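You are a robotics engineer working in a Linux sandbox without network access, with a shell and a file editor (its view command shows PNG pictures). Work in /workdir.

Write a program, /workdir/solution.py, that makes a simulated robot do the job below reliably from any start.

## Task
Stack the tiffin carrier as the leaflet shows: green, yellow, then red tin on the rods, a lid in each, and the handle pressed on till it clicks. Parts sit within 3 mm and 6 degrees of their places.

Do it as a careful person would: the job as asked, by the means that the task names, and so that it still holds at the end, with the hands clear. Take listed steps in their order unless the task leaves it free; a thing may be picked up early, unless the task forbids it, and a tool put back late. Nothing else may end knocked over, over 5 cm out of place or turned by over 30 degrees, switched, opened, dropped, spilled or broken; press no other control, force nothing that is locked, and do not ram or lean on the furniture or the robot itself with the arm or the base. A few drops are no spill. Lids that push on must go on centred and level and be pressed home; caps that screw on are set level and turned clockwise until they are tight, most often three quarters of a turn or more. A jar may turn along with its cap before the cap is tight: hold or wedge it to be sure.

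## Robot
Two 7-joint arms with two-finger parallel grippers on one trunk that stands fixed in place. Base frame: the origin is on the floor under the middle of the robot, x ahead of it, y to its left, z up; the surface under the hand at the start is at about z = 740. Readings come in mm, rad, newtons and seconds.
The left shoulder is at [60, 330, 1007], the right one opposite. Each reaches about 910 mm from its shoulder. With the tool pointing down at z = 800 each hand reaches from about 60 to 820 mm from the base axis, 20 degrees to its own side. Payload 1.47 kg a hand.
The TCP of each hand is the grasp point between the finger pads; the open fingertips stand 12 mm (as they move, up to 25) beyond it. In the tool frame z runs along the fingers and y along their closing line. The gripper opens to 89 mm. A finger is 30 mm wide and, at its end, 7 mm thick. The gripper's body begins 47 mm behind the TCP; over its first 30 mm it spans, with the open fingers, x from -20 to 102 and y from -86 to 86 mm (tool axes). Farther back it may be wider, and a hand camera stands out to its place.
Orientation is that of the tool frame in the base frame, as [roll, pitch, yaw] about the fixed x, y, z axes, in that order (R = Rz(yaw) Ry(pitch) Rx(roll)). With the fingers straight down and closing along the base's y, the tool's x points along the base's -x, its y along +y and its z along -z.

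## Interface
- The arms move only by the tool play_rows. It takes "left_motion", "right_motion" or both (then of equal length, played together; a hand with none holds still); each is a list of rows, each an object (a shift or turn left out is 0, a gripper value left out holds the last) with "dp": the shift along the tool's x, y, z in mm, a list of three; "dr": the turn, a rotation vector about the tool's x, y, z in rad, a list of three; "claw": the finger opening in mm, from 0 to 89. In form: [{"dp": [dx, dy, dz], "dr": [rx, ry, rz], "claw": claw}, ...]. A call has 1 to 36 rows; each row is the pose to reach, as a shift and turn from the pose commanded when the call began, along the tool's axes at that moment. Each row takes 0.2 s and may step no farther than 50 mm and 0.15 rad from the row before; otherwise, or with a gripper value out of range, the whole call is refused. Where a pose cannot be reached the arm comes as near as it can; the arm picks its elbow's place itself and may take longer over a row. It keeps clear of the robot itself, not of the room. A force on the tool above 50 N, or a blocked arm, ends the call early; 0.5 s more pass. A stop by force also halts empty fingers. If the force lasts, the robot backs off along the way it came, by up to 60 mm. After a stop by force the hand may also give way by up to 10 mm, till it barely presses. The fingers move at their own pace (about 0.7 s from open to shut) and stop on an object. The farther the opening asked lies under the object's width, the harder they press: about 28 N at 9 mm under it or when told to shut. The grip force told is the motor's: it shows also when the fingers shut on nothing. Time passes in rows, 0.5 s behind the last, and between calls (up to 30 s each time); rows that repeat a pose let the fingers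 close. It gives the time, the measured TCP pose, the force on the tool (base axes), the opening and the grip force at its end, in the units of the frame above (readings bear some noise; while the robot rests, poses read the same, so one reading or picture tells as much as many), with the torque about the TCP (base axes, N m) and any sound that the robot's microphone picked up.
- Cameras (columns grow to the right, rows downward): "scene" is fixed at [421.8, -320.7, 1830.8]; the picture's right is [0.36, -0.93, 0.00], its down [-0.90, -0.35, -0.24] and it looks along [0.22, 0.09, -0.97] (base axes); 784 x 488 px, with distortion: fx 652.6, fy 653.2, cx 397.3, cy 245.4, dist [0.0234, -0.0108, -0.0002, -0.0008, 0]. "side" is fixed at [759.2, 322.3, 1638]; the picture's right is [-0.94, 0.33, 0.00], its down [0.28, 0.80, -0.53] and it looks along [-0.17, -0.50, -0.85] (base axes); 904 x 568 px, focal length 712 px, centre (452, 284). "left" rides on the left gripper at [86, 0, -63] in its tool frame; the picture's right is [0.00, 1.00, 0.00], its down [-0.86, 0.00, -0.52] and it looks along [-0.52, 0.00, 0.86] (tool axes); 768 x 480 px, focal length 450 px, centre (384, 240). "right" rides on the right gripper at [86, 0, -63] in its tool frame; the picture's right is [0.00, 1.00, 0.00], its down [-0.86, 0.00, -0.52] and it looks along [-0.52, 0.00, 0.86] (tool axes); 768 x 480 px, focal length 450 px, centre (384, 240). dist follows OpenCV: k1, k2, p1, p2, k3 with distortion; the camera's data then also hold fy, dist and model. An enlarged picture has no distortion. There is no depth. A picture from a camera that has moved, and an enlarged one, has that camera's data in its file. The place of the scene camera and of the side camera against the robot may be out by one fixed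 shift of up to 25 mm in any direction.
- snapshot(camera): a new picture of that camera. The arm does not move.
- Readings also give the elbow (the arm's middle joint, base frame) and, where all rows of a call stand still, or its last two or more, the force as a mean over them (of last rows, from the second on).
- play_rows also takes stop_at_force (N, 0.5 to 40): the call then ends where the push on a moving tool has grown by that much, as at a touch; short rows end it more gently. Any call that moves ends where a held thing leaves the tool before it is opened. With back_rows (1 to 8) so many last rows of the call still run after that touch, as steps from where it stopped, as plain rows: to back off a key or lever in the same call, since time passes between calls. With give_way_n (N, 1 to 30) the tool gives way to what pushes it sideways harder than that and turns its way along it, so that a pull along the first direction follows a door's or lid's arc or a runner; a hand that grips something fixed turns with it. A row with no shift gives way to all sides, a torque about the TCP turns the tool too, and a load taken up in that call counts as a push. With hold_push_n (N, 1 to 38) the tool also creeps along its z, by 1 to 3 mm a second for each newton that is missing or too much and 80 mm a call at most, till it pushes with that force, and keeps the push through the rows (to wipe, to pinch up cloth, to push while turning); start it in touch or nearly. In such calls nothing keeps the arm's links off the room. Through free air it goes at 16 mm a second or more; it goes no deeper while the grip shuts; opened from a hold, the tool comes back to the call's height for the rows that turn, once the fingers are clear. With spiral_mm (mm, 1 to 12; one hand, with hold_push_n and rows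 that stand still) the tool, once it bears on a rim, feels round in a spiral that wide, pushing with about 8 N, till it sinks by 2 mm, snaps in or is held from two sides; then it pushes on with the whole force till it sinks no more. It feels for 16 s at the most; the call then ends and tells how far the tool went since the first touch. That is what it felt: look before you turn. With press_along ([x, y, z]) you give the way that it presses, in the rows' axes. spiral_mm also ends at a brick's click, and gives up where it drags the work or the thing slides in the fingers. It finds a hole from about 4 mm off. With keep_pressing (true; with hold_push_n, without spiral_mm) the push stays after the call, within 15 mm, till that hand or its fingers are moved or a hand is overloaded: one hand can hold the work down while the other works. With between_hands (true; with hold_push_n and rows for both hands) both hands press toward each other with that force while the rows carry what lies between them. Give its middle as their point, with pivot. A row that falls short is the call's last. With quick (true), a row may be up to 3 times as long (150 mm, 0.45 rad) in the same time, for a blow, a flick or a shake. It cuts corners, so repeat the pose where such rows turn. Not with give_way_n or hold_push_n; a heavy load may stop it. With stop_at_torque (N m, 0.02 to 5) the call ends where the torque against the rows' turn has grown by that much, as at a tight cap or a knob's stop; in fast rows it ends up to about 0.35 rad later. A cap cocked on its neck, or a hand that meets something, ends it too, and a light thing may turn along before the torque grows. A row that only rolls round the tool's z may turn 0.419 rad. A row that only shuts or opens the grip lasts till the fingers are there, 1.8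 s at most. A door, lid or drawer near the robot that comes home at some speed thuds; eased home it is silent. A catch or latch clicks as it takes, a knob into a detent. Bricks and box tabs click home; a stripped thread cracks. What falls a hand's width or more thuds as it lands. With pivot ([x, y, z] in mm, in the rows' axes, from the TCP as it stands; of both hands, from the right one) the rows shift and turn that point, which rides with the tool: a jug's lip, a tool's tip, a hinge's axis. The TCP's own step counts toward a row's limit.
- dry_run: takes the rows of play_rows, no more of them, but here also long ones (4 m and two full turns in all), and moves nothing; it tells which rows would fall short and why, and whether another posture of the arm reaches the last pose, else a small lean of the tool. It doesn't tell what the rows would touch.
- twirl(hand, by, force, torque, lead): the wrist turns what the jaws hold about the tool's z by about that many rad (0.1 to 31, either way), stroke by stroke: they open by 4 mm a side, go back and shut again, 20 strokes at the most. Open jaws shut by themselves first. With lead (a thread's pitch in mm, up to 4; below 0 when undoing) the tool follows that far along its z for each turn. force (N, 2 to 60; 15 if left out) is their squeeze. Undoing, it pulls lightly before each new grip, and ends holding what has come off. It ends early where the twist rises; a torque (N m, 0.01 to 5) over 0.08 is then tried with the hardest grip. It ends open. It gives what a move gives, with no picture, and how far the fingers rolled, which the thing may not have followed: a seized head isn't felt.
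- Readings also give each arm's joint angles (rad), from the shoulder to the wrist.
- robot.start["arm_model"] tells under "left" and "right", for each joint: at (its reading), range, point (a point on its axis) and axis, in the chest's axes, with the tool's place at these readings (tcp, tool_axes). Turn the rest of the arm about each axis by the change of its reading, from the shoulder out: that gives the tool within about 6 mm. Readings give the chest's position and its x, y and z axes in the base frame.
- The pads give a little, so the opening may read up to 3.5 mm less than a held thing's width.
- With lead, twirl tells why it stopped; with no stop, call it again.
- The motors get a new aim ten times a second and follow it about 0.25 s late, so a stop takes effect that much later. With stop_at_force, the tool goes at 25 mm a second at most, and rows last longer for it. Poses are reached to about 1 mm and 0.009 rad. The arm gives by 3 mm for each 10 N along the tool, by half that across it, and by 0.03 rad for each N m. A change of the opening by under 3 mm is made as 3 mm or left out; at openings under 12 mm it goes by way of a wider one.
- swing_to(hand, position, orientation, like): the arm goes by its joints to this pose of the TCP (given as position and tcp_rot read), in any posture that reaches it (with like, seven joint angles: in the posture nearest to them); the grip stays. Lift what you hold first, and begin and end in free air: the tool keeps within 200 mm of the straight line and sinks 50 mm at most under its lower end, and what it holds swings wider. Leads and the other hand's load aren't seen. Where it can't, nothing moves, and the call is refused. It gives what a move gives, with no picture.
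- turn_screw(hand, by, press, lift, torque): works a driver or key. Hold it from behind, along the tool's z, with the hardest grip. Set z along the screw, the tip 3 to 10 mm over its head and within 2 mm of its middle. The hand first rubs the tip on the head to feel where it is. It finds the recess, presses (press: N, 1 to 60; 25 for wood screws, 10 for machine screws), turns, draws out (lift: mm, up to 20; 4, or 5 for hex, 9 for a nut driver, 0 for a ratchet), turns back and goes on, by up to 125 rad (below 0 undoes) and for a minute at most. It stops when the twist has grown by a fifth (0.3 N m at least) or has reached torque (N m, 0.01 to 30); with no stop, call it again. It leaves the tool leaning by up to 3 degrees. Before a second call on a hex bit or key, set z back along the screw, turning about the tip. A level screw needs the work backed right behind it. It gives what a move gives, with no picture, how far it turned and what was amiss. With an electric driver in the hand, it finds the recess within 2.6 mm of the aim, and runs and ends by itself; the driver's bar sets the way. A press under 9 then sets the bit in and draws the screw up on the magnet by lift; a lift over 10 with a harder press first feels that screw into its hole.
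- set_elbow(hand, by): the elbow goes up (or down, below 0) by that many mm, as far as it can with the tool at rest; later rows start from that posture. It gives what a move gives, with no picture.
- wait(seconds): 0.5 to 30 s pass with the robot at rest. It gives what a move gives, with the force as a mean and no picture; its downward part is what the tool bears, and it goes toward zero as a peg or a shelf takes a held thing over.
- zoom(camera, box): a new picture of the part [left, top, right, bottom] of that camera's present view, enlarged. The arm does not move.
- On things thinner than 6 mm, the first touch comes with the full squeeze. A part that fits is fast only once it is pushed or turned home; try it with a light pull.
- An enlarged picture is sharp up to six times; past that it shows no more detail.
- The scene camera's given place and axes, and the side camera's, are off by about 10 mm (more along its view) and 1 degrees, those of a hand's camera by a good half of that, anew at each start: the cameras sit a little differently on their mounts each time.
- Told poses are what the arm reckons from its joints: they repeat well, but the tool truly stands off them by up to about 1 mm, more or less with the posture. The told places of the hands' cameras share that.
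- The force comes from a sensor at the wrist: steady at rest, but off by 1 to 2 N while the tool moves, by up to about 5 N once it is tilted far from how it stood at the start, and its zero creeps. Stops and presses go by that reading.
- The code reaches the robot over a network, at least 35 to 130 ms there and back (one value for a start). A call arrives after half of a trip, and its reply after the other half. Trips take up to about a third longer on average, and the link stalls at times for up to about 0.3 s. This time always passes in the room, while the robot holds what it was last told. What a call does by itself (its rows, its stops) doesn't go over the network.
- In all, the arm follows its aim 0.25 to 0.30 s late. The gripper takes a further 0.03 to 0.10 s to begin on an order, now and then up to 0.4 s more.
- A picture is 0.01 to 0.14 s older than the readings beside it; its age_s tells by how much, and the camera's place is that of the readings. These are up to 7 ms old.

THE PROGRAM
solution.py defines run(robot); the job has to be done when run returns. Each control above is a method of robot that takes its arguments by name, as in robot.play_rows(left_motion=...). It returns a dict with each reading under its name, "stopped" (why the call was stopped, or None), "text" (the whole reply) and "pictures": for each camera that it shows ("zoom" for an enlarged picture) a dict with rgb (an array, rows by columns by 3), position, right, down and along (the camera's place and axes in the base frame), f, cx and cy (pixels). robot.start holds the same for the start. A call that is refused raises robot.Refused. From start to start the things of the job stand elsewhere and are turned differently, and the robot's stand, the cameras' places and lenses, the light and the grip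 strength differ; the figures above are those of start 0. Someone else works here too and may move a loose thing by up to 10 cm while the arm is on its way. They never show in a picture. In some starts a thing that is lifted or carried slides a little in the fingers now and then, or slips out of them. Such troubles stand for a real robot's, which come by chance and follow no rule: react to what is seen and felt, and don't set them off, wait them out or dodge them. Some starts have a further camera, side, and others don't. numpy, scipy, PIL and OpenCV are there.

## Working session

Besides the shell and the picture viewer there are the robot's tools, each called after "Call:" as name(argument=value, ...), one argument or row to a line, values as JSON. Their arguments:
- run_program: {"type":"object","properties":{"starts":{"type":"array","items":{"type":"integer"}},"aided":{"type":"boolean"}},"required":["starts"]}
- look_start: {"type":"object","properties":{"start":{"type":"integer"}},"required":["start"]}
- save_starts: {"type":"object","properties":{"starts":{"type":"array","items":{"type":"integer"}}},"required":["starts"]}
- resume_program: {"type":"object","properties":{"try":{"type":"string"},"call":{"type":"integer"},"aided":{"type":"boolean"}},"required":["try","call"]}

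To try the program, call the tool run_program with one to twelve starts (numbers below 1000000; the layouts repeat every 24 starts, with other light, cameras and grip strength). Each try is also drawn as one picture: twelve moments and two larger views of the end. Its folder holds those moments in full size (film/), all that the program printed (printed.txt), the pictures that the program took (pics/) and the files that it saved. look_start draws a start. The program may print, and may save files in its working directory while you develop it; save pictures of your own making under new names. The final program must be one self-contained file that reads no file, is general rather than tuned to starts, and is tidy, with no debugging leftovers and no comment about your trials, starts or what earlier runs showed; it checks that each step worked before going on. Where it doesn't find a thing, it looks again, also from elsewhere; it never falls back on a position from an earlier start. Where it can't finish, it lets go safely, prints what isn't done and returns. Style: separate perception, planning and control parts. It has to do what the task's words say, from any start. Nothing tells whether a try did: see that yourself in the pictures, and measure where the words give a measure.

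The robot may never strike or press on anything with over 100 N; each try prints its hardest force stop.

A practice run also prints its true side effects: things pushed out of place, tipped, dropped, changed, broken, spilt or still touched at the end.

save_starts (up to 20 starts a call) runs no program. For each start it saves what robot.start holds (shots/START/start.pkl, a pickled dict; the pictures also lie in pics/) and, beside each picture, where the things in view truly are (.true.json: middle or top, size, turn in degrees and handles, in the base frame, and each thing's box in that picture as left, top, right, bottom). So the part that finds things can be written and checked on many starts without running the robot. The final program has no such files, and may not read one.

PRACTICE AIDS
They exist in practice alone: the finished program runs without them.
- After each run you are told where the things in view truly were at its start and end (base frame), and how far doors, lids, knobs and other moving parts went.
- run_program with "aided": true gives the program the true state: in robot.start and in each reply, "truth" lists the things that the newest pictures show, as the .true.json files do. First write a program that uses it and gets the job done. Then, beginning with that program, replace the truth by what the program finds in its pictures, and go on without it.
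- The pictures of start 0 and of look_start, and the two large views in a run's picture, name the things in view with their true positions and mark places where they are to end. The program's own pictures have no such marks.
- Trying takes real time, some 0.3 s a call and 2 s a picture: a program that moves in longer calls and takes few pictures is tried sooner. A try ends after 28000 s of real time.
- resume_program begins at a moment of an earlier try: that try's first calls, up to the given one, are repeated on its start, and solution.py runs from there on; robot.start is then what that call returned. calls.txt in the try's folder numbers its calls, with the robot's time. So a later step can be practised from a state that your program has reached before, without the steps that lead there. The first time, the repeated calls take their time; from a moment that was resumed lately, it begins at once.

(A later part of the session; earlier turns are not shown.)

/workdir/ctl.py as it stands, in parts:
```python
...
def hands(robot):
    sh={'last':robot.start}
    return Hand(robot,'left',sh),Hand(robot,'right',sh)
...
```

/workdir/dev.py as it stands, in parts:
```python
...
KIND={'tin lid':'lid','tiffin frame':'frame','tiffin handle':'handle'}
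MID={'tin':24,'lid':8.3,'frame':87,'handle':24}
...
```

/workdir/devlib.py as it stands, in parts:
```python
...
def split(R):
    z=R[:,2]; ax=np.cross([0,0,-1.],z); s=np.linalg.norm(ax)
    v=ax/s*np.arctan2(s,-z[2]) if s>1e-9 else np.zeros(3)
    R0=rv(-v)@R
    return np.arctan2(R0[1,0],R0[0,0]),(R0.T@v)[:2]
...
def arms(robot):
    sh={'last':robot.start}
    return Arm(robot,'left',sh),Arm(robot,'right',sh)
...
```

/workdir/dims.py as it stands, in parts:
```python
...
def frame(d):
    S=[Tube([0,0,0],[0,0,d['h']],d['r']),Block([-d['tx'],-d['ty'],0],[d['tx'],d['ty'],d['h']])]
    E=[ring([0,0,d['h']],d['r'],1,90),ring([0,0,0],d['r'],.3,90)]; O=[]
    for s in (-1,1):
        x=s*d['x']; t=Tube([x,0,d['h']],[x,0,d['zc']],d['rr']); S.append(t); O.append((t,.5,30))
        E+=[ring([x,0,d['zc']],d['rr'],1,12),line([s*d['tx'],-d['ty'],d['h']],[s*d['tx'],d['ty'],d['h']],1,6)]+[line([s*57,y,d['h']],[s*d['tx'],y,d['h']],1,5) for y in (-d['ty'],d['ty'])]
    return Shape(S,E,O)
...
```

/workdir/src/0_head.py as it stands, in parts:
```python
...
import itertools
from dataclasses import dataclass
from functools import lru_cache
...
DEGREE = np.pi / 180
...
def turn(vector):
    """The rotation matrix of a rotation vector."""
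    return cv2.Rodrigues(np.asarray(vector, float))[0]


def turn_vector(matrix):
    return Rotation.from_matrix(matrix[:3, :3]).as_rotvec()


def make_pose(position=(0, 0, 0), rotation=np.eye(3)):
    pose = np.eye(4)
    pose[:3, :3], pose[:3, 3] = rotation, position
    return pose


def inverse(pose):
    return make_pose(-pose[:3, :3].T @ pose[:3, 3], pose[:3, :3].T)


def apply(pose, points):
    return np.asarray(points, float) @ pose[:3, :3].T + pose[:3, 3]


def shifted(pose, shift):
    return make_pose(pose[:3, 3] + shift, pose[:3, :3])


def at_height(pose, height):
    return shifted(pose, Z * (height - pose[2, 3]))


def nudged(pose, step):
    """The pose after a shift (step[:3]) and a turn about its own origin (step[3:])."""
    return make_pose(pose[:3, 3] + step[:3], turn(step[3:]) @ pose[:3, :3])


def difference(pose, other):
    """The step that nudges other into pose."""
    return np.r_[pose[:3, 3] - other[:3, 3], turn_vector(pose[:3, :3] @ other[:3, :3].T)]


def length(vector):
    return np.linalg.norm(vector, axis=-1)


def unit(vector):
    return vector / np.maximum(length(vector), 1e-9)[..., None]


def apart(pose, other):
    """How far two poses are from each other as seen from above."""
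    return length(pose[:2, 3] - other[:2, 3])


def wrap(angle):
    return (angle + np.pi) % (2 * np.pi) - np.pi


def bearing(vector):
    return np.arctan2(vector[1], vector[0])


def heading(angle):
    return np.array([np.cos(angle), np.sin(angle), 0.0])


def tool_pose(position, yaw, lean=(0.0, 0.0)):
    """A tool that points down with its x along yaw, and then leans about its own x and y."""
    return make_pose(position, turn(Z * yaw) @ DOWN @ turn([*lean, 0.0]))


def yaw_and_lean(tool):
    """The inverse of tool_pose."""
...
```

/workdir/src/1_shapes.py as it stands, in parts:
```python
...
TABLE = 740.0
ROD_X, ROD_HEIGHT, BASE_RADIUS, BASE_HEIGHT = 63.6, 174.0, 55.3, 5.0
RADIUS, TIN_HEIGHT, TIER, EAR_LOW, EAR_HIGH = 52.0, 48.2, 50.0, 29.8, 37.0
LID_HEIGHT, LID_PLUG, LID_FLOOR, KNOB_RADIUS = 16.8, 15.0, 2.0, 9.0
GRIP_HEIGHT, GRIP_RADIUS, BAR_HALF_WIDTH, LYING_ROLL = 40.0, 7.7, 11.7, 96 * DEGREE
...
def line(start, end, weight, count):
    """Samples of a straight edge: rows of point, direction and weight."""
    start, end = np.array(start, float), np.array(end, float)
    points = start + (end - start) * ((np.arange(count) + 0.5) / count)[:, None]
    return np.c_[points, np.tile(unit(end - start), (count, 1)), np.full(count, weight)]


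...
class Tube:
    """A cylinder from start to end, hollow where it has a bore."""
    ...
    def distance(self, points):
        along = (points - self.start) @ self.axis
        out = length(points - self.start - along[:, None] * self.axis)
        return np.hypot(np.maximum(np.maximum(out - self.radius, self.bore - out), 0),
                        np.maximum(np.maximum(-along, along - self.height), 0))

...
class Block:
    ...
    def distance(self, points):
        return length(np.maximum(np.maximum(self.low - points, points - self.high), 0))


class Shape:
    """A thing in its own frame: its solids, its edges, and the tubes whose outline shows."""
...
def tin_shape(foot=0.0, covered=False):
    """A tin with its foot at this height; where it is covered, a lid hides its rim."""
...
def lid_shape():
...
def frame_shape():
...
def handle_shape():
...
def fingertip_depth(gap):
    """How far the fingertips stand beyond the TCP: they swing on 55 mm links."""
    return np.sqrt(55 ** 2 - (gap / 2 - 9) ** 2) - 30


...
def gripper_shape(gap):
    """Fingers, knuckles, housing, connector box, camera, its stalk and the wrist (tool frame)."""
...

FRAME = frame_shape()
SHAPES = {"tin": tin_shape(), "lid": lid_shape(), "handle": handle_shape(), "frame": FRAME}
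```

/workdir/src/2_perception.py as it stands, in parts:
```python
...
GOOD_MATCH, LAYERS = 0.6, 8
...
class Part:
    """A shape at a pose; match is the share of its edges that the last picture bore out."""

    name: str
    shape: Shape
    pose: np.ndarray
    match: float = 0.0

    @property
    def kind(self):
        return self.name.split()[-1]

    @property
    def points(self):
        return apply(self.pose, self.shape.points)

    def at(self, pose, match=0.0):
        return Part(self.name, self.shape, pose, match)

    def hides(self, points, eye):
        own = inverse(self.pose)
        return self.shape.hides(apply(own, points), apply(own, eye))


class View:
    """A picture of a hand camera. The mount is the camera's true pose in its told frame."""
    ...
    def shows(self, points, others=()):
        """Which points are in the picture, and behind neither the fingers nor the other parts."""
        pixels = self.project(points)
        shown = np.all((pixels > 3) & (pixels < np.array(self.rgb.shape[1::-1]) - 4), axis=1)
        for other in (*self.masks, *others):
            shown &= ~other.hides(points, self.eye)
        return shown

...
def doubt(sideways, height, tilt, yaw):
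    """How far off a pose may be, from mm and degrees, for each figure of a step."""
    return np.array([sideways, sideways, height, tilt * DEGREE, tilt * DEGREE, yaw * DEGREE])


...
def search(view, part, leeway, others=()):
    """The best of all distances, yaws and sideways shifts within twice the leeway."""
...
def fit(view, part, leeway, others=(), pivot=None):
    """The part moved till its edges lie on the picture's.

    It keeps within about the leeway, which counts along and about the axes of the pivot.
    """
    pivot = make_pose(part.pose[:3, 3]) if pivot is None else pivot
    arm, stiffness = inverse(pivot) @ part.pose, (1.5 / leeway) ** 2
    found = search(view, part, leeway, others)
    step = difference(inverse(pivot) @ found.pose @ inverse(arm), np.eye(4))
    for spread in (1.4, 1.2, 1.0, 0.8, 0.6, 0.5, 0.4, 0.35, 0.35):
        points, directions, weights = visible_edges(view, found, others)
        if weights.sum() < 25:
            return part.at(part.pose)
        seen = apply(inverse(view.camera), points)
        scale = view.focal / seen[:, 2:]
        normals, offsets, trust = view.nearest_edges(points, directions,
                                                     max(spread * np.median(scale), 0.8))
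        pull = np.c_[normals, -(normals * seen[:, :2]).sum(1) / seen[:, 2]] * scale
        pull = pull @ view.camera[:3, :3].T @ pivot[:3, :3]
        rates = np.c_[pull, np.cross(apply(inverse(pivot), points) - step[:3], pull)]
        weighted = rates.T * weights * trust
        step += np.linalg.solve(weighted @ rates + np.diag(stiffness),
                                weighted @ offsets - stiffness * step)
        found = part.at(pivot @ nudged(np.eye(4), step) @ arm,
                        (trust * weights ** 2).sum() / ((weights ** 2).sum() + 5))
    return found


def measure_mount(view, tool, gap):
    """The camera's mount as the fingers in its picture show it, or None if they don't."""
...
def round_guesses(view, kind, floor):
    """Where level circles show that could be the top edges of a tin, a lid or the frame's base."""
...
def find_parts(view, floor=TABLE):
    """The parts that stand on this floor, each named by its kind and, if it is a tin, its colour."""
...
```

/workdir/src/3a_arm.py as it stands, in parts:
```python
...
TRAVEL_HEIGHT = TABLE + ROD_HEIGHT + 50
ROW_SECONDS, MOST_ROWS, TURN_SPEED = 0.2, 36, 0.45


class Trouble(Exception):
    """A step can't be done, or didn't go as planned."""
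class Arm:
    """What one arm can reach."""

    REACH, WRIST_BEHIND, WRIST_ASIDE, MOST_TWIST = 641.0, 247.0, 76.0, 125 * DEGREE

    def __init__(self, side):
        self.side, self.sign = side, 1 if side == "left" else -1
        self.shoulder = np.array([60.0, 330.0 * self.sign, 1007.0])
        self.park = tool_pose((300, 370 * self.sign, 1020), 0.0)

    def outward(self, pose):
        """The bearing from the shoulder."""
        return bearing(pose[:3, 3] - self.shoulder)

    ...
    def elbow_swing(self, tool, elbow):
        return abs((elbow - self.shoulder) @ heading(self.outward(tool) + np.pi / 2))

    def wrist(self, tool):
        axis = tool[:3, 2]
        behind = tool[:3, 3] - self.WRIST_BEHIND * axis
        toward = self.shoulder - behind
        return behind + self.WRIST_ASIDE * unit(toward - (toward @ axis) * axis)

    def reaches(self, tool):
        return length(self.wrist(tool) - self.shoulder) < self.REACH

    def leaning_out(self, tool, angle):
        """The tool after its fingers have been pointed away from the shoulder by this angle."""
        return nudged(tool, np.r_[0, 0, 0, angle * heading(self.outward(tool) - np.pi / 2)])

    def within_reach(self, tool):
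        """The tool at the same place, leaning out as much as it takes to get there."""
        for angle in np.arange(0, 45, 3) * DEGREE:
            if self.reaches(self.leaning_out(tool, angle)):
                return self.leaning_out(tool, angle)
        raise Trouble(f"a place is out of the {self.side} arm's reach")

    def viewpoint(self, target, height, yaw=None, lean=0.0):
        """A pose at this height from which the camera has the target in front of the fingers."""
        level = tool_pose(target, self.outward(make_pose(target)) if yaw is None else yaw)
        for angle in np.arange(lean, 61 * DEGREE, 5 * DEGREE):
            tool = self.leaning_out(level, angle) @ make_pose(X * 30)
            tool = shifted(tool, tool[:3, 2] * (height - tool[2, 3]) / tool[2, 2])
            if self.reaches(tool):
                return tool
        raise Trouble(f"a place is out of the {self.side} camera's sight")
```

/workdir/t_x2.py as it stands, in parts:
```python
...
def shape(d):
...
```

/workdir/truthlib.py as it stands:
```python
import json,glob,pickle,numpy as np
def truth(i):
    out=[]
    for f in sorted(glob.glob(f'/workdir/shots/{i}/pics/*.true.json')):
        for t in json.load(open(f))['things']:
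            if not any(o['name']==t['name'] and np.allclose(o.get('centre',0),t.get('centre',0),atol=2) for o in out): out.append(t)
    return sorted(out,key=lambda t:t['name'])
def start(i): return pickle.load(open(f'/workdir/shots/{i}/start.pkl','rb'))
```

```bash
cd /workdir && python - <<'E'
s=open('src/1_shapes.py').read()
s=s.replace('''FRAME = frame_shape()
SHAPES = {"tin": tin_shape(), "lid": lid_shape(), "handle": handle_shape(), "frame": FRAME}
''','''def stack_shape(steps):
    """The frame with its tins after so many steps."""
    return sum((tin_shape(STEPS[step].seat, covered=step + 1 < steps)
                for step in range(steps) if STEPS[step].name.endswith("tin")), SHAPES["frame"])


@dataclass
class Step:
    """A step of the leaflet: the part, and its heights on the frame as it engages and as it sits."""

    name: str
    entry: float
    seat: float


def leaflet_steps():
    for tier, colour in enumerate(("green", "yellow", "red")):
        foot = BASE_HEIGHT + tier * TIER
        yield Step(f"{colour} tin", ROD_HEIGHT - EAR_LOW, foot)
        yield Step("lid", foot + TIN_HEIGHT, foot + TIN_HEIGHT - LID_PLUG)
    yield Step("handle", ROD_HEIGHT, BASE_HEIGHT + 3 * TIER + 1.5)


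STEPS = list(leaflet_steps())
SHAPES = {"tin": tin_shape(), "lid": lid_shape(), "handle": handle_shape(), "frame": frame_shape()}
''')
open('src/1_shapes.py','w').write(s)

s=open('src/2_perception.py').read()
s=s.replace('''    pivot = make_pose(part.pose[:3, 3]) if pivot is None else pivot
    arm, stiffness = inverse(pivot) @ part.pose, (1.5 / leeway) ** 2
    found = search(view, part, leeway, others)
    step = difference(inverse(pivot) @ found.pose @ inverse(arm), np.eye(4))
''','''    found = search(view, part, leeway if pivot is None else doubt(3, 3, 0, 1.5), others)
    pivot = make_pose(part.pose[:3, 3]) if pivot is None else pivot
    lever, stiffness = inverse(pivot) @ part.pose, (1.5 / leeway) ** 2
    step = difference(inverse(pivot) @ found.pose @ inverse(lever), np.eye(4))
''').replace("nudged(np.eye(4), step) @ arm,","nudged(np.eye(4), step) @ lever,")
s=s.replace('''    def at(self, pose, match=0.0):''','''    @property
    def middle(self):
        return self.points.mean(0)

    @property
    def upright(self):
        return self.pose[2, 2] > 0.7

    def at(self, pose, match=0.0):''')
s=s.rstrip('\n')+'''


class Scene:
    """What is known of the table: the loose parts, the stack, and how many steps that has had."""

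    def __init__(self):
        self.loose, self.stack, self.steps = [], None, 0

    def named(self, name):
        return [part for part in self.loose if part.name == name]

    def others(self, part=None):
        return [other for other in (*self.loose, self.stack) if other and other is not part]

    def forget(self, part):
        self.loose = [other for other in self.loose if other is not part]

    def complete(self):
        needed = [step.name for step in STEPS[self.steps:]]
        return self.stack and all(len(self.named(name)) >= needed.count(name) for name in needed)

    def in_stack(self, part):
        top = STEPS[self.steps - 1].seat + 8 if self.steps else -np.inf
        return self.stack and apart(part.pose, self.stack.pose) < 50 and part.pose[2, 3] < TABLE + top

    def note_parts(self, view):
        """Takes in the parts that the view shows, and drops those that it shows to be gone."""
        found = [part for part in find_parts(view) if not self.in_stack(part)]
        frames = [part for part in found if part.kind == "frame"]
        if frames and not self.stack:
            self.stack = frames[0]
        found = [part for part in found if part.kind != "frame"]
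        self.loose = found + [old for old in self.loose
                              if all(apart(old.pose, new.pose) > 50 for new in found)
                              and view.shows(old.points, self.others(old)).mean() < 0.9]
        return found

    def note_stack(self, view):
        """Measures the stack, and counts the next step if it shows as done. Tells if it was seen."""
        for steps in (self.steps + 1, self.steps):
            if steps > len(STEPS):
                continue
            stack = find_stack(view, Part("frame", stack_shape(steps), self.stack.pose), steps)
            if stack.match > GOOD_MATCH and (steps == self.steps or sits(view, stack, steps - 1)):
                self.stack, self.steps = stack, steps
                self.loose = [part for part in self.loose if not self.in_stack(part)]
                return True
        return False


def step_part(step, frame_pose):
    """The part of this step as it is to sit on the frame."""
    name = STEPS[step].name
    return Part(name, SHAPES[name.split()[-1]], frame_pose @ make_pose(Z * STEPS[step].seat))


def find_stack(view, stack, steps):
    """The stack where it was last or, if it isn't there, wherever its top shows."""
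    leeway = doubt(3, 1, 0.4, 2)
    yaw = turn(Z * bearing(stack.pose[:3, 0]))
    fits = [fit(view, stack.at(make_pose(np.r_[stack.pose[:2, 3], TABLE], yaw)), leeway)]
    if fits[0].match < GOOD_MATCH:
        top = step_part(steps - 1, make_pose(Z * TABLE)) if steps else stack
        for guess in round_guesses(view, top.kind, top.pose[2, 3]):
            turned = search(view, stack.at(make_pose(np.r_[guess.pose[:2, 3], TABLE])), doubt(3, 0, 0, 45))
            fits.append(fit(view, turned, leeway))
    return max(fits, key=lambda part: part.match)


def sits(view, stack, step):
    """Whether the view shows the part of this step in its place on the stack."""
    meant = step_part(step, stack.pose)
    seen = fit(view, meant, doubt(2, 2, 2, 2), [Part("frame", stack_shape(step), stack.pose)])
    off = difference(seen.pose, meant.pose)
    return (seen.match > GOOD_MATCH and length(off[:2]) < 3.5 and abs(off[2]) < 5
            and length(off[3:5]) < 4 * DEGREE)


'''
open('src/2_perception.py','w').write(s)

s=open('src/3a_arm.py').read()
s=s.replace("ROW_SECONDS, MOST_ROWS, TURN_SPEED = 0.2, 36, 0.45\n","PASS_LEVEL, APPROACH = ROD_HEIGHT + 15, 35.0\n")
s=s.replace('''        self.park = tool_pose((300, 370 * self.sign, 1020), 0.0)
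''','''        self.ready = tool_pose((540, 330 * self.sign, 1020), 0.0)
        self.park = tool_pose((300, 370 * self.sign, 1020), 0.0)
''')
s=s.replace('''        return length(self.wrist(tool) - self.shoulder) < self.REACH
''','''        return length(self.wrist(tool) - self.shoulder) < self.REACH

    def covers(self, point):
        """Whether a point is in the zone where this arm works at ease."""
        return 320 < length(point[:2] - self.shoulder[:2]) < 660 and self.sign * point[1] > -110

    def strain(self, tool):
        """A cost for working at this pose; infinite if the arm can't."""
        if not self.reaches(tool) or self.sign * tool[1, 3] < -140:
            return np.inf
        twist = abs(self.twist(tool)) / self.MOST_TWIST
        return twist ** 2 if twist < 1 else np.inf

    def clearance(self, tool, gap, points):
        """The least distance from the points to the gripper and the forearm."""
        return min(gripper_shape(gap).distance(apply(inverse(tool), points)),
                   Shape([Tube(self.wrist(tool), self.shoulder, 55)]).distance(points))

    def state(self, tool, twist=None):
        """Position, yaw and lean; between two such states the wrist never winds up."""
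        yaw, lean = yaw_and_lean(tool)
        middle = self.outward(tool) + (twist or 0.0)
        return np.r_[tool[:3, 3], middle + wrap(yaw - middle), lean]
''')
old=s[s.index('    def viewpoint('):]
new='''    def viewpoint(self, target, height, twist=0.0, lean=0.0, slant=0.22):
        """A pose at this height from which the camera sees the target, at a slant to the fingers."""
        level = tool_pose(target, self.outward(make_pose(target)) + twist)
        for angle in np.arange(lean, 61 * DEGREE, 5 * DEGREE):
            tool = self.leaning_out(level, angle) @ make_pose(-self.CAMERA)
            sight = tool[:3, :3] @ (Z - slant * X)
            tool = shifted(tool, sight * (height - tool[2, 3]) / sight[2])
            if self.reaches(tool):
                return tool
        raise Trouble(f"a place is out of the {self.side} camera's sight")


def between(start, end, shares):
    """Tool poses at these shares of the way from one state to another."""
    states = start + (end - start) * np.array(shares)[:, None]
    return [tool_pose(state[:3], state[3], state[4:]) for state in states]


'''
s=s.replace(old,new).replace("641.0, 247.0, 76.0, 125 * DEGREE\n","641.0, 247.0, 76.0, 125 * DEGREE\n    CAMERA = np.array([86.0, 0.0, -63.0])\n")
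open('src/3a_arm.py','w').write(s)
E
cat > src/3b_plan.py <<'E'
@dataclass
class Grasp:
    """The tool's pose in a part's frame; grounded where the fingertips are to end just off a floor."""

    pose: np.ndarray
    cost: float
    grounded: bool


@dataclass
class Hold:
    """How a kind of part is held: the fingers' gap on it and off it, and how it may shift in them.

    The leeway counts in the tool's axes, about the point of the part's axis at this height.
    """

    grasps: list
    width: float
    opening: float
    height: float
    leeway: np.ndarray


LEANS = np.array([0, 6, -6, 12, 20, 30]) * DEGREE
HALF_TURNS = (0.0, np.pi)


def pinch(point, yaw, lean, overlap, aside=0.0):
    """The tool with the point between its pads and their lowest corner this far below it."""
    inset = (overlap - (16 - abs(aside)) * abs(np.sin(lean))) / np.cos(lean)
    return tool_pose(point, yaw, (0, lean)) @ make_pose((aside, 0, inset - 25))


def tin_grasps():
    """By the wall, about midway between the ears."""
    offsets = np.array([0, 15, -15, 30, -30, 45, -45]) * DEGREE
    for offset, side, flip, lean in itertools.product(offsets, HALF_TURNS, HALF_TURNS, LEANS):
        rim = 49.5 * heading(offset + side + np.pi / 2) + Z * TIN_HEIGHT
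        yield Grasp(pinch(rim, offset + side + flip, lean, 21), 2 * abs(offset) + 5 * abs(lean), False)


def lid_grasps():
    """By the knob."""
    for yaw, lean in itertools.product(np.arange(0, 360, 30) * DEGREE, LEANS):
        yield Grasp(pinch(Z * 9, yaw, lean, 5.5, min(40 * lean, 10)), 5 * abs(lean), True)


def handle_grasps():
    """By the grip: from its top, or from either side for when it lies."""
    rolls = np.array([0, 8, 16, 25, 90, 96, 104, 112, 82, 74]) * DEGREE
    for roll, flip, lean in itertools.product(np.unique([rolls, -rolls]), HALF_TURNS, LEANS):
        lying = abs(roll) > 1
        grip = make_pose(Z * GRIP_HEIGHT, turn(X * roll))
        yield Grasp(grip @ pinch(0 * Z, flip, lean, GRIP_RADIUS - 1.5 if lying else 16),
                    5 * abs(lean) + 4 * abs(abs(roll) - lying * np.pi / 2), lying)


MM_AND_DEGREES = np.array([1, 1, 1, DEGREE, DEGREE, DEGREE])
HOLDS = {"tin": Hold(list(tin_grasps()), 5.0, 22, 38, MM_AND_DEGREES * [0.7, 0.5, 4, 2, 3, 3]),
         "lid": Hold(list(lid_grasps()), 17.8, 32, 9, MM_AND_DEGREES * [3, 1, 3, 3, 3, 0.1]),
         "handle": Hold(list(handle_grasps()), 15.9, 29, 40, MM_AND_DEGREES * [3, 0.5, 3, 4, 3, 0.5])}
SPOTS = np.array([(x, y, TABLE) for x in range(380, 760, 45) for y in range(-590, 420, 45)], float)


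def crowding(arm, tool, gap, obstacles):
    """A cost for the things that the hand passes closely on its way down to this pose."""
    points = np.vstack([obstacle.points for obstacle in obstacles])
    points = points[(points[:, 2] > TABLE + 60) | (length(points[:, :2] - tool[:2, 3]) < 150)]
    least = np.inf
    for height in np.linspace(tool[2, 3], max(tool[2, 3], TRAVEL_HEIGHT), 4):
        least = min(least, arm.clearance(arm.within_reach(at_height(tool, height)), gap, points))
        if least < 2.5:
            return np.inf
    return 0.3 * max(12 - least, 0)


def overhang(tool, part):
    """How far camera or knuckles stick out behind a part at the back, where the leaflet leans."""
    bulges = apply(tool, [(108, 13, -60), (108, -13, -60), (0, 68, -35), (0, -68, -35)])
    return max((bulges[:, 0] - 0.55 * (bulges[:, 2] - TABLE)).max()
               - max(part.points[:, 0].max(), 790), 0)


def pick_options(arm, part, obstacles):
    """The grasps by which this arm can take the part, each with what it costs."""
    hold, options = HOLDS[part.kind], []
    for grasp in hold.grasps:
        tool = part.pose @ grasp.pose
        cost = grasp.cost + arm.strain(shifted(tool, Z * APPROACH)) if tool[2, 2] < -0.8 else np.inf
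        if cost < np.inf:
            cost += crowding(arm, tool, hold.opening, obstacles) + 0.1 * overhang(tool, part)
        if cost < np.inf:
            options.append((cost, grasp))
    return options


def best_transfer(arm, part, options, goals, level, obstacles):
    """The cheapest grasp and goal, with the part let down to the goal from this level, or None."""
    pairs = [(cost + arm.strain(at_height(goal, TABLE + level) @ grasp.pose), grasp, goal)
             for cost, grasp in options for goal in goals if (goal @ grasp.pose)[2, 2] < -0.28]
    least, best = np.inf, None
    for cost, grasp, goal in sorted(pairs, key=lambda pair: pair[0]):
        if cost >= least:
            break
        cost += crowding(arm, goal @ grasp.pose, HOLDS[part.kind].opening, obstacles)
        if cost < least:
            least, best = cost, (grasp, goal)
    return best


def plan_stacking(arm, part, scene):
    """A grasp and a goal that take the part straight to its place on the stack, or None."""
    seat, obstacles = step_part(scene.steps, scene.stack.pose).pose, scene.others(part)
    yaws = np.arange(0, 360, 15) * DEGREE if part.kind == "lid" else HALF_TURNS
    goals = [seat @ make_pose(rotation=turn(Z * yaw)) for yaw in yaws]
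    return best_transfer(arm, part, pick_options(arm, part, obstacles), goals, PASS_LEVEL, obstacles)


def plan_setting_down(arm, taker, part, options, scene):
    """A grasp and a goal on a free spot where the taker arm gets at the part easily, or None.

    A lying handle is stood on the edge of its bar, so that it tips upright, where the grasp allows.
    """
    obstacles = scene.others(part)

    def awkwardness(spot):
        room = min(length(spot[:2] - other.middle[:2]) - 50 * (other is scene.stack)
                   for other in obstacles)
        stretch = max(length(spot[:2] - taker.shoulder[:2]) - 560, 0)
        return length(spot - part.middle) + 12 * max(170 - room, 0) + 3 * stretch

    spots = sorted((spot for spot in SPOTS if arm.covers(spot) and taker.covers(spot)),
                   key=awkwardness)[:25]
    for roll in [0.0] if part.upright else [19 * DEGREE, LYING_ROLL]:
        for spot in spots if options else []:
            yaws = HALF_TURNS if 0 < roll < 1 else np.arange(0, 360, 45) * DEGREE
            goals = [make_pose(spot + Z * BAR_HALF_WIDTH * np.sin(roll),
                               turn(Z * (taker.outward(make_pose(spot)) + yaw)) @ turn(X * way))
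                     for yaw in yaws for way in {roll, -roll}]
            if arm is taker or not 0 < roll < 1:
                plan = best_transfer(arm, part, options, goals, 60, obstacles)
                if plan:
                    return plan
    return None


def corners(arm, start, ends, obstacles):
    """A short way from the start to one of the ends that keeps to bare table where it can."""
    nodes = np.vstack([start, ends, [spot for spot in SPOTS if arm.covers(spot)]])[:, :2]
    legs = nodes - nodes[:, None]
    samples = nodes[:, None] + legs * np.linspace(0, 1, 12)[:, None, None, None]
    nearness = sum(np.maximum((165 if obstacle.kind == "frame" else 130)
                              - length(samples - obstacle.middle[:2]), 0) for obstacle in obstacles)
    costs, before = dijkstra(length(legs) * (1 + nearness.mean(0) / 8) + 50, indices=0,
                             return_predecessors=True)
    way = [1 + np.argmin((costs + 15 * nearness[0, :, 0])[1:1 + len(ends)])]
    while way[0]:
        way.insert(0, before[way[0]])
    return nodes[way]


def plan_route(arm, part, grasp, goal, ends, obstacles):
    """Tool poses that carry the part to one of the ends, turned as the goal, as low as is safe."""
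    way = corners(arm, part.pose[:3, 3], ends, obstacles)
    covered = np.r_[0, np.cumsum(length(np.diff(way, axis=0)) + 1)]
    turned = between(arm.state(part.pose @ grasp.pose), arm.state(goal @ grasp.pose),
                     covered / covered[-1])
    points, held = np.vstack([obstacle.points for obstacle in obstacles]), inverse(grasp.pose)

    def above(corner, level):
        carried = part.at(turned[corner] @ held)
        shift = np.r_[way[corner] - carried.pose[:2, 3], TABLE + level - carried.points[:, 2].min()]
        return arm.within_reach(shifted(turned[corner], shift))

    def clear(tool):
        return min(arm.clearance(tool, HOLDS[part.kind].opening, points),
                   part.shape.distance(apply(inverse(tool @ held), points))) > 11

    route = []
    for corner in range(len(way) - 1):
        for level in (62, 95, 130, PASS_LEVEL):
            leg = [above(corner, level), above(corner + 1, level)]
            if all(map(clear, between(*map(arm.state, leg), np.linspace(0, 1, 20)))):
                break
        route += leg
    return route


def staging_points(arm, stack):
    """Places around the stack where a part can be raised above the rods."""
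    around = [stack.pose[:3, 3] + 165 * heading(angle) for angle in np.arange(0, 360, 15) * DEGREE]
    return [point for point in around if arm.covers(point)] or around


E
cat > src/4_control.py <<'E'
# ========================================================================================== control

ROW_SECONDS, MOST_ROWS, TURN_SPEED = 0.2, 36, 0.45


class Hand:
    """One arm with its gripper and camera."""

    READING_NOISE = np.diag([0.5 ** 2] * 3 + [0.003 ** 2] * 3)
    ELBOW_UP = [0.0, 0.05, 0.0, 1.9, 0.0, 1.2, 0.0]

    def __init__(self, robot, side):
        self.robot, self.side, self.arm = robot, side, Arm(side)
        self.reading, self.mount, self.clicked = robot.start, None, False
        self.aim, self.doubt = self.pose, self.READING_NOISE

    def read(self, name):
        return self.reading[f"{self.side}_{name}"]

    @property
    def pose(self):
        return make_pose(self.read("position"),
                         Rotation.from_euler("xyz", self.read("tcp_rot")).as_matrix())

    @property
    def gap(self):
        return self.read("finger_gap")

    @property
    def holding(self):
        return self.gap > 1.5 and self.read("grip_force") > 8

    def look(self):
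        """A view of this hand's camera. The first that shows the fingers well sets the mount."""
        picture = self.robot.snapshot(camera=self.side)["pictures"][self.side]
        if self.mount is None:
            self.mount = measure_mount(View(picture, np.eye(4), self.pose, self.gap), self.pose, self.gap)
        return View(picture, np.eye(4) if self.mount is None else self.mount, self.pose, self.gap)

    def play(self, poses, gap=None, **options):
        """Plays one row for each pose. Tells whether a touch ended them.

        Rows count from the pose last commanded, which the robot doesn't tell, so that pose is
        tracked as the aim, and is corrected by each reading.
        """
        steps = [inverse(self.aim) @ pose for pose in poses]
        rows = [{"dp": step[:3, 3].tolist(), "dr": turn_vector(step).tolist()} for step in steps]
        if gap is not None:
            rows[0]["claw"] = float(gap)
        was_holding = self.holding and gap is None
        self.reading = self.robot.play_rows(**{f"{self.side}_motion": rows}, **options)
        heard = [line for line in self.reading["text"].splitlines() if line.startswith("heard")]
        self.clicked |= any(sound in line for line in heard for sound in ("snap", "click"))
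        stopped, miss = self.reading["stopped"] or "", difference(self.pose, poses[-1])
        if stopped or length(miss[:3]) > 3 or "hold_push_n" in options:
            self.aim, self.doubt = self.pose, self.READING_NOISE
        else:
            lever = np.eye(6)
            lever[:3, 3:] = np.cross(np.eye(3), poses[-1][:3, 3] - self.aim[:3, 3]).T
            spread = lever @ self.doubt @ lever.T + 0.01 * self.READING_NOISE
            gain = spread @ np.linalg.inv(spread + self.READING_NOISE)
            self.aim, self.doubt = nudged(poses[-1], gain @ miss), spread - gain @ spread
        if was_holding and not self.holding:
            raise Trouble("the part left the fingers")
        if not options and (stopped or length(miss[:3]) > 12):
            raise Trouble(f"the {self.side} hand didn't arrive: {stopped or 'out of reach'}")
        return bool(stopped)

    def move(self, goal, gap=None, speed=150.0):
        """Goes straight to the goal, easing in and out; the wrist turns the way that unwinds it."""
        start = self.arm.state(self.aim, self.arm.sign * self.read("joint angles")[6])
        end = self.arm.state(goal)
        way = end - start
        seconds = max(length(way[:3]) / speed, (abs(way[3]) + length(way[4:])) / TURN_SPEED)
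        rows = int(seconds / ROW_SECONDS) + 3
        calls = rows // (MOST_ROWS + 1) + 1
        time = np.linspace(0, 1, rows // calls + 1)[1:]
        for call in range(calls):
            self.play(between(start, end, (call + time * time * (3 - 2 * time)) / calls), gap)

    def rise(self):
        """Goes up till the fingers are above everything on the table."""
        if self.aim[2, 3] < TRAVEL_HEIGHT - 50 and not self.arm.reaches(at_height(self.aim, TRAVEL_HEIGHT)):
            self.move(self.arm.within_reach(shifted(self.aim, Z * 45)))
        if self.aim[2, 3] < TRAVEL_HEIGHT - 5:
            self.move(self.arm.within_reach(at_height(self.aim, TRAVEL_HEIGHT)))

    def travel(self, goal, gap=None):
        """Takes the empty hand over everything to the goal."""
        self.rise()
        if (abs(self.read("joint angles")[2]) > 1.3
                or self.arm.elbow_swing(self.aim, self.read("elbow")) > 90):
            self.raise_elbow()
        self.move(goal, gap)

    def raise_elbow(self):
        """Brings the arm, in free air, into the posture that the plans count on."""
        ready = self.arm.ready
        self.move(ready)
        with suppress(self.robot.Refused):
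            self.reading = self.robot.swing_to(
                hand=self.side, position=ready[:3, 3].tolist(), like=self.ELBOW_UP,
                orientation=Rotation.from_matrix(ready[:3, :3]).as_euler("xyz").tolist())
            self.aim, self.doubt = self.pose, self.READING_NOISE

    def park(self):
        if length(difference(self.aim, self.arm.park)) > 10:
            self.travel(self.arm.park)

    def feel(self, shift, force):
        """Goes slowly by the shift, but only as far as to a touch. Tells whether it touched."""
        rows = min(int(length(shift) / 3) + 1, MOST_ROWS)
        poses = [shifted(self.aim, shift * row / rows) for row in range(1, rows + 1)]
        return self.play(poses, stop_at_force=force)

    def grip(self, gap):
        self.play([self.aim], gap)

    def release(self, gap):
        """Opens the fingers and takes them off the part: sideways if they lie flat, else up."""
        self.grip(gap)
        if self.aim[2, 2] > -0.7:
            self.move(shifted(self.aim, -50 * unit(self.aim[:3, 2] * (X + Y))), speed=50)
        self.rise()

    def press(self, force):
        """Presses straight down with this force."""
        down = self.aim[:3, :3].T @ -Z
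        self.play([self.aim] * 8, hold_push_n=force, press_along=down.tolist())


E
cat > src/5_job.py <<'E'
# ============================================================================================== job

MOST_TRIES = 7
LOOKOUTS = [(540, 150), (770, 150), (770, -330), (540, -330), (650, -60), (430, -100), (650, -560),
            (430, -520), (850, -120), (650, 380), (430, 330)]


class Job:
    """Does the leaflet's steps. The hand nearer to the frame stacks; the other passes it parts."""

    def __init__(self, robot):
        self.troubles = (Trouble, robot.Refused)
        self.hands = [Hand(robot, "left"), Hand(robot, "right")]
        self.scene, self.main, self.load = Scene(), self.hands[1], None

    def use(self, hand):
        """Gets the other hand out of this hand's way."""
        for other in self.hands:
            if other is not hand:
                other.park()
        return hand

    def look_at(self, target, height, **how):
        reach = self.main.arm.sign * target[1] > -110
        hand = self.use(self.main if reach else next(h for h in self.hands if h is not self.main))
        hand.travel(hand.arm.viewpoint(target, height, **how), gap=60)
        return hand.look()

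    def survey(self, enough, near=None):
        """Looks over the table, from one place after the other, till enough has been found."""
        lookouts = LOOKOUTS if near is None else sorted(LOOKOUTS, key=lambda spot: length(near[:2] - spot))
        for spot in lookouts:
            if enough():
                return
            self.scene.note_parts(self.look_at(np.r_[spot, TABLE], 1070, lean=35 * DEGREE, slant=0.52))

    def check_stack(self):
        """Measures the stack; the scene counts a step once a picture shows its part in place."""
        for twist, height in ((0, 1060), (0.9, 1060), (-0.9, 1120)):
            view = self.look_at(apply(self.scene.stack.pose, Z * 130), height, twist=twist, slant=0.26)
            if self.scene.note_stack(view):
                return
        raise Trouble("the frame isn't to be seen")

    def locate(self, name):
        """A loose part of this name, as a look from close by shows it now."""
        near = self.main.aim[:3, 3]
        for _ in range(5):
            self.survey(lambda: self.scene.named(name), near)
            if not self.scene.named(name):
                break
            part = min(self.scene.named(name), key=lambda part: length(part.middle - self.main.arm.shoulder))
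            self.scene.forget(part)
            near = part.middle
            for seen in self.scene.note_parts(self.look_at(near, TRAVEL_HEIGHT)):
                if seen.name == name and length(seen.middle - near) < 45:
                    return seen
        raise Trouble(f"no {name} is to be found")

    def pick(self, hand, part, grasp):
        """Grips the part, and gives it as it was last seen."""
        hold, tool = HOLDS[part.kind], part.pose @ grasp.pose
        self.use(hand).travel(hand.arm.within_reach(at_height(tool, TRAVEL_HEIGHT)), hold.opening)
        hand.move(shifted(tool, Z * APPROACH))
        seen = fit(hand.look(), part, doubt(3, 2, 0.3, 0.1 if part.kind == "lid" else 1), [self.scene.stack])
        if seen.match < GOOD_MATCH:
            raise Trouble(f"the {part.name} has moved")
        tool = seen.pose @ grasp.pose
        hand.move(shifted(tool, Z * (APPROACH - 8)))
        if hand.feel(-Z * (APPROACH - 8 + 7 * grasp.grounded), 4):
            if hand.pose[2, 3] > tool[2, 3] + 4:
                raise Trouble(f"the fingers met something above the {part.name}")
            hand.move(shifted(hand.aim, Z * 1.5))
        hand.grip(0)
        if not hand.holding or abs(hand.gap - hold.width) > 2.5:
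            hand.release(hold.opening)
            raise Trouble(f"the fingers missed the {part.name}")
        self.scene.forget(part)
        self.load = seen, grasp
        return seen

    def carry(self, hand, goal, ends):
        part, grasp = self.load
        held = part.at(hand.aim @ inverse(grasp.pose))
        for tool in plan_route(hand.arm, held, grasp, goal, ends, self.scene.others()):
            if length(difference(tool, hand.aim) / MM_AND_DEGREES) > 4:
                hand.move(tool)

    def set_down(self, hand, goal):
        """Puts the held part on the table."""
        part, grasp = self.load
        self.carry(hand, goal, [goal[:3, 3]])
        hand.move(shifted(goal @ grasp.pose, Z * 20))
        hand.feel(-Z * 30, 4)
        self.scene.loose.append(part.at(goal))
        self.load = None
        hand.release(HOLDS[part.kind].opening)

    def line_up(self, hand, place, level):
        """Brings the held part over its place on the frame, by one picture that shows both.

        Gives the part's pose in the tool's frame.
        """
        (part, grasp), view, tool = self.load, hand.look(), hand.pose
        hold, held = HOLDS[part.kind], part.at(tool @ inverse(grasp.pose))
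        pivot = make_pose(apply(held.pose, Z * hold.height), tool[:3, :3])
        held = fit(view, held, hold.leeway, [self.scene.stack], pivot)
        if held.match < 0.5:
            raise Trouble(f"the {part.name} sits askew in the fingers")
        stack = fit(view, self.scene.stack, doubt(2, 1, 0.2, 0.2), [held])
        if stack.match < 0.4:
            raise Trouble("the frame has moved")
        in_tool = inverse(tool) @ held.pose
        hand.move(stack.pose @ at_height(place, level) @ inverse(in_tool))
        return in_tool

    def put_on(self, hand, goal):
        """Takes the held part over the rods and lets it down to its seat."""
        (part, grasp), step = self.load, STEPS[self.scene.steps]
        place = inverse(self.scene.stack.pose) @ goal
        over = at_height(goal, TABLE + PASS_LEVEL) @ grasp.pose
        self.carry(hand, goal, staging_points(hand.arm, self.scene.stack))
        hand.move(hand.arm.within_reach(at_height(hand.aim, over[2, 3])))
        hand.move(over)
        hover = step.entry + 7
        self.line_up(hand, place, PASS_LEVEL)
        if hand.feel(Z * (hover - PASS_LEVEL), 6):
            raise Trouble(f"the {part.name} met something above its place")
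        for _ in range(3):
            self.line_up(hand, place, hover)
            above = hand.aim
            hand.feel(Z * (step.seat - 4 - hover), 7)
            if hover + hand.pose[2, 3] - above[2, 3] < step.seat + 5:
                self.load = None
                hand.release(HOLDS[part.kind].opening)
                return
            hand.move(shifted(above, Z * 3), speed=50)
        raise Trouble(f"the {part.name} doesn't go on")

    def advance(self):
        """Moves the next part: onto the stack if it can, else to where it is easier to take."""
        part = self.locate(STEPS[self.scene.steps].name)
        plan = part.upright and plan_stacking(self.main.arm, part, self.scene)
        if plan:
            self.pick(self.main, part, plan[0])
            self.put_on(self.main, plan[1])
            self.check_stack()
            return
        for hand in sorted(self.hands, key=lambda hand: hand is not self.main):
            options = pick_options(hand.arm, part, self.scene.others(part))
            plan = plan_setting_down(hand.arm, self.main.arm, part, options, self.scene)
            if plan:
                self.pick(hand, part, plan[0])
                self.set_down(hand, plan[1])
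                return
        raise Trouble(f"the {part.name} can't be taken where it lies")

    def empty_hands(self):
        """Sets down what a hand still holds: on a free spot or, failing that, right below."""
        for hand in self.hands:
            if hand.holding and self.load:
                with suppress(*self.troubles):
                    part, grasp = self.load
                    held = part.at(hand.aim @ inverse(grasp.pose))
                    plan = plan_setting_down(hand.arm, hand.arm, held, [(0, grasp)], self.scene)
                    if plan:
                        self.set_down(hand, plan[1])
            if hand.holding:
                hand.feel(Z * (TABLE - hand.aim[2, 3]), 4)
                hand.release(hand.gap + 14)
        self.load = None

    def press_handle(self):
        """Presses on the handle's grip with shut fingers till it clicks."""
        hand, top = self.main, apply(self.scene.stack.pose, Z * (STEPS[-1].seat + GRIP_HEIGHT + GRIP_RADIUS))
        across = bearing(self.scene.stack.pose[:3, 1])
        tool = min((tool_pose(top + Z * 45, across + flip) for flip in HALF_TURNS),
                   key=lambda tool: abs(hand.arm.twist(tool)))
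        tool = make_pose(top, hand.arm.within_reach(tool)[:3, :3]) @ make_pose(-Z * fingertip_depth(0))
        self.use(hand).travel(shifted(tool, Z * 20), gap=0)
        if not hand.feel(-Z * 30, 4):
            raise Trouble("the fingers missed the handle")
        for force in (22, 30, 38):
            if not hand.clicked:
                hand.press(force)
        hand.move(shifted(tool, Z * 20), speed=50)

    def done(self):
        return self.scene.steps == len(STEPS) and self.main.clicked

    def work(self):
        self.survey(self.scene.complete)
        if not self.scene.stack:
            raise Trouble("the frame isn't to be found")
        self.main = min(self.hands, key=lambda hand: length(hand.arm.shoulder - self.scene.stack.middle))
        self.check_stack()
        tries = [0] * (len(STEPS) + 1)
        while not self.done() and tries[self.scene.steps] < MOST_TRIES:
            tries[self.scene.steps] += 1
            try:
                if self.scene.steps < len(STEPS):
                    self.main.clicked = False
                    self.advance()
                else:
                    self.press_handle()
                    self.check_stack()
            except self.troubles as trouble:
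                print(f"Trying again, since {trouble}.")
                self.empty_hands()
                self.check_stack()

    def finish(self):
        """Lets go, takes the hands away, and says what isn't done."""
        for action in (self.empty_hands, *(hand.park for hand in self.hands)):
            with suppress(*self.troubles):
                action()
        left = [f"put on the {step.name}" for step in STEPS[self.scene.steps:]]
        print("The carrier is stacked and its handle has clicked." if self.done()
              else "Not done: " + ", ".join([*left, "press the handle till it clicks."]))


def run(robot):
    job = Job(robot)
    try:
        job.work()
    except job.troubles as trouble:
        print(f"Giving up, since {trouble}.")
    job.finish()
E
sed -i 's/^from dataclasses import dataclass/from contextlib import suppress\nfrom dataclasses import dataclass/' src/0_head.py
sed -i 's/^@dataclass\nclass Part/X/' src/2_perception.py
cat > t_plan.py <<'E'
from dev import *
from truthlib import truth
from multiprocessing import Pool
def scene_of(i,rng=None):
    sc=Scene()
    for t in truth(i):
        k=KIND.get(t['name'],'tin'); P=make_pose(t['centre'],turn(Z*t['yaw']*DEGREE)@turn(X*t['tilt']*DEGREE))@make_pose(-Z*MID[k])
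        p=Part(t['name'] if k=='tin' else k,SHAPES[k],P)
        if k=='frame': sc.stack=p
        else: sc.loose.append(p)
    return sc
def work(i):
    sc=scene_of(i); arms=sorted([Arm('left'),Arm('right')],key=lambda a:length(a.shoulder-sc.stack.middle)); main=arms[0]; out=[f'{i} {main.side[0]} {sc.complete()}']; t0=time.time(); n=0
    while sc.steps<7 and n<16:
        n+=1; name=STEPS[sc.steps].name
        if not sc.named(name): out.append('NO '+name); sc.steps+=1; continue
        part=min(sc.named(name),key=lambda p:length(p.middle-main.shoulder))
        plan=part.upright and plan_stacking(main,part,sc); arm=main; direct=bool(plan)
        if not plan:
            for arm in arms:
                plan=plan_setting_down(arm,main,part,pick_options(arm,part,sc.others(part)),sc)
                if plan: break
        if not plan: out.append('FAIL '+name+str(part.middle.round())); sc.forget(part); sc.steps+=1; continue
        g,goal=plan; sc.forget(part)
        r=plan_route(arm,part,g,goal,staging_points(arm,sc.stack) if direct else [goal[:3,3]],sc.others())
        lv=[round(part.at(t@inverse(g.pose)).points[:,2].min()-740) for t in r[::2]]
        out.append(f"{name[0]}{'' if direct else '>'+arm.side[0].upper()}{g.cost:.1f}{'' if max(lv)<70 else lv}{'*'*(len(lv)-1)}")
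        if direct: sc.steps+=1; sc.stack=Part('frame',stack_shape(sc.steps),sc.stack.pose)
        else: sc.loose.append(part.at(make_pose(np.r_[goal[:2,3],740],turn(Z*bearing(goal[:3,0]))) if goal[2,2]>.7 else goal))
    return ' '.join(out)+f' {time.time()-t0:.0f}s'
if __name__=='__main__':
    for r in Pool(2).map(work,range(24)): print(r)
E
time OMP_NUM_THREADS=1 python t_plan.py
```

```text
0 r True g0.0 l0.0 y0.0 l0.5 r2.3 l1.0 h>R0.0 h0.0 1s
1 r True g0.0 l0.0 y0.0 l0.0 r0.0 l>L0.0 l0.0 h0.6 2s
2 r True g0.0 l0.0 y0.0 l>L0.0 l0.0 r0.0 l2.6 h>R0.0 h0.0[95] 2s
3 r True g0.0 l1.0 y0.0 l2.6* r0.0 l>L0.0 l1.0 FAIL handle[834.  10. 754.] 1s
4 r True g0.0 l0.0 y0.0 l0.5 r0.0 l>L0.0 l0.0 h2.2[93, 62]* 1s
5 r True g0.0 l1.0 y0.0 l1.7 r0.0 l>L0.0 l0.0 h0.5 1s
6 r True g0.0 l0.0 y0.0 l1.0* r0.0 l>L0.0 l0.0 h>R0.0 h0.0 2s
7 r True g0.0 l0.0 y0.0 l2.6 r0.0 l>L1.7 l0.0 h>L2.6* h>R0.0 h0.0 2s
8 r True g0.0 l0.0 y0.0 l1.7 r0.0 l>L0.0 l0.0 h>R2.7[95, 62]* h>R1.1 h0.0 2s
9 r True g0.0 l0.0 y0.0 l1.7 r0.0 l>L0.0 l0.0 h>R2.2 h0.0[95] 2s
10 r True g0.0 l0.0 y0.0 l>L0.0* l0.0 r0.0 l>L0.0 l0.0 h>R3.2* h0.0 2s
11 r True g0.0 l0.0 y0.0 l1.0 r0.0 l>L0.0 l0.0 h>R1.0* h0.0 2s
12 r True g0.0[95] l0.0 y0.0 l>L0.0 l0.0 r0.0[95] l1.7 h>R0.0* h0.0[95] 2s
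13 r True g0.0 l0.0 y0.0 l1.7 r0.0 l>L0.0 l0.0 h>R0.0 h0.0 2s
14 r True g0.0 l0.0 y0.0 l>L1.7* l0.0 r0.0 l>L0.0 l0.0 h>R1.0* h>R1.6 h0.0 2s
15 r True g0.0 l0.0 y0.0 l2.6 r0.0 l>L0.0 l0.0 h>R0.5* h0.0 2s
16 r True g0.0 l0.0 y0.0 l>L0.0 l0.0 r0.0 l>L0.5 l0.0 h0.0 2s
17 r True g0.0 l0.0 y0.0 l>L0.0 l0.0 r0.0[95] l>L0.0 l0.0 h>R2.6[62, 95]* h0.0 2s
18 r True g0.0 l0.0 y0.0 l1.0 r0.0 FAIL lid[870. 130. 751.] h>R3.7 h0.0 1s
19 r True g0.0 l0.0 y0.0 l1.7 r0.0 l>L0.5 l0.0 h1.1[129, 62]* 1s
20 r True g0.0 l0.0 y0.0 l>L0.0 l0.0 r0.0 l>L0.0[62, 95]* l0.0 h>R0.6 h0.0 2s
21 r True g0.0[95] l0.5 y>L0.0 y0.0 l1.7[127] r0.0[95] l>L0.0 l0.0 h>R0.0 h0.0 2s
22 r True g0.0 l0.0 y0.0 l2.6 r0.0[95] l>L0.0 l0.0 h>R0.0 h0.0 1s
23 r True g0.0 l0.0 y0.0 l0.5 r0.0 l>L0.5 l0.0 h>R1.7* h0.0[95] 2s
real	0m19.951s
user	0m37.574s
sys	0m0.872s
```

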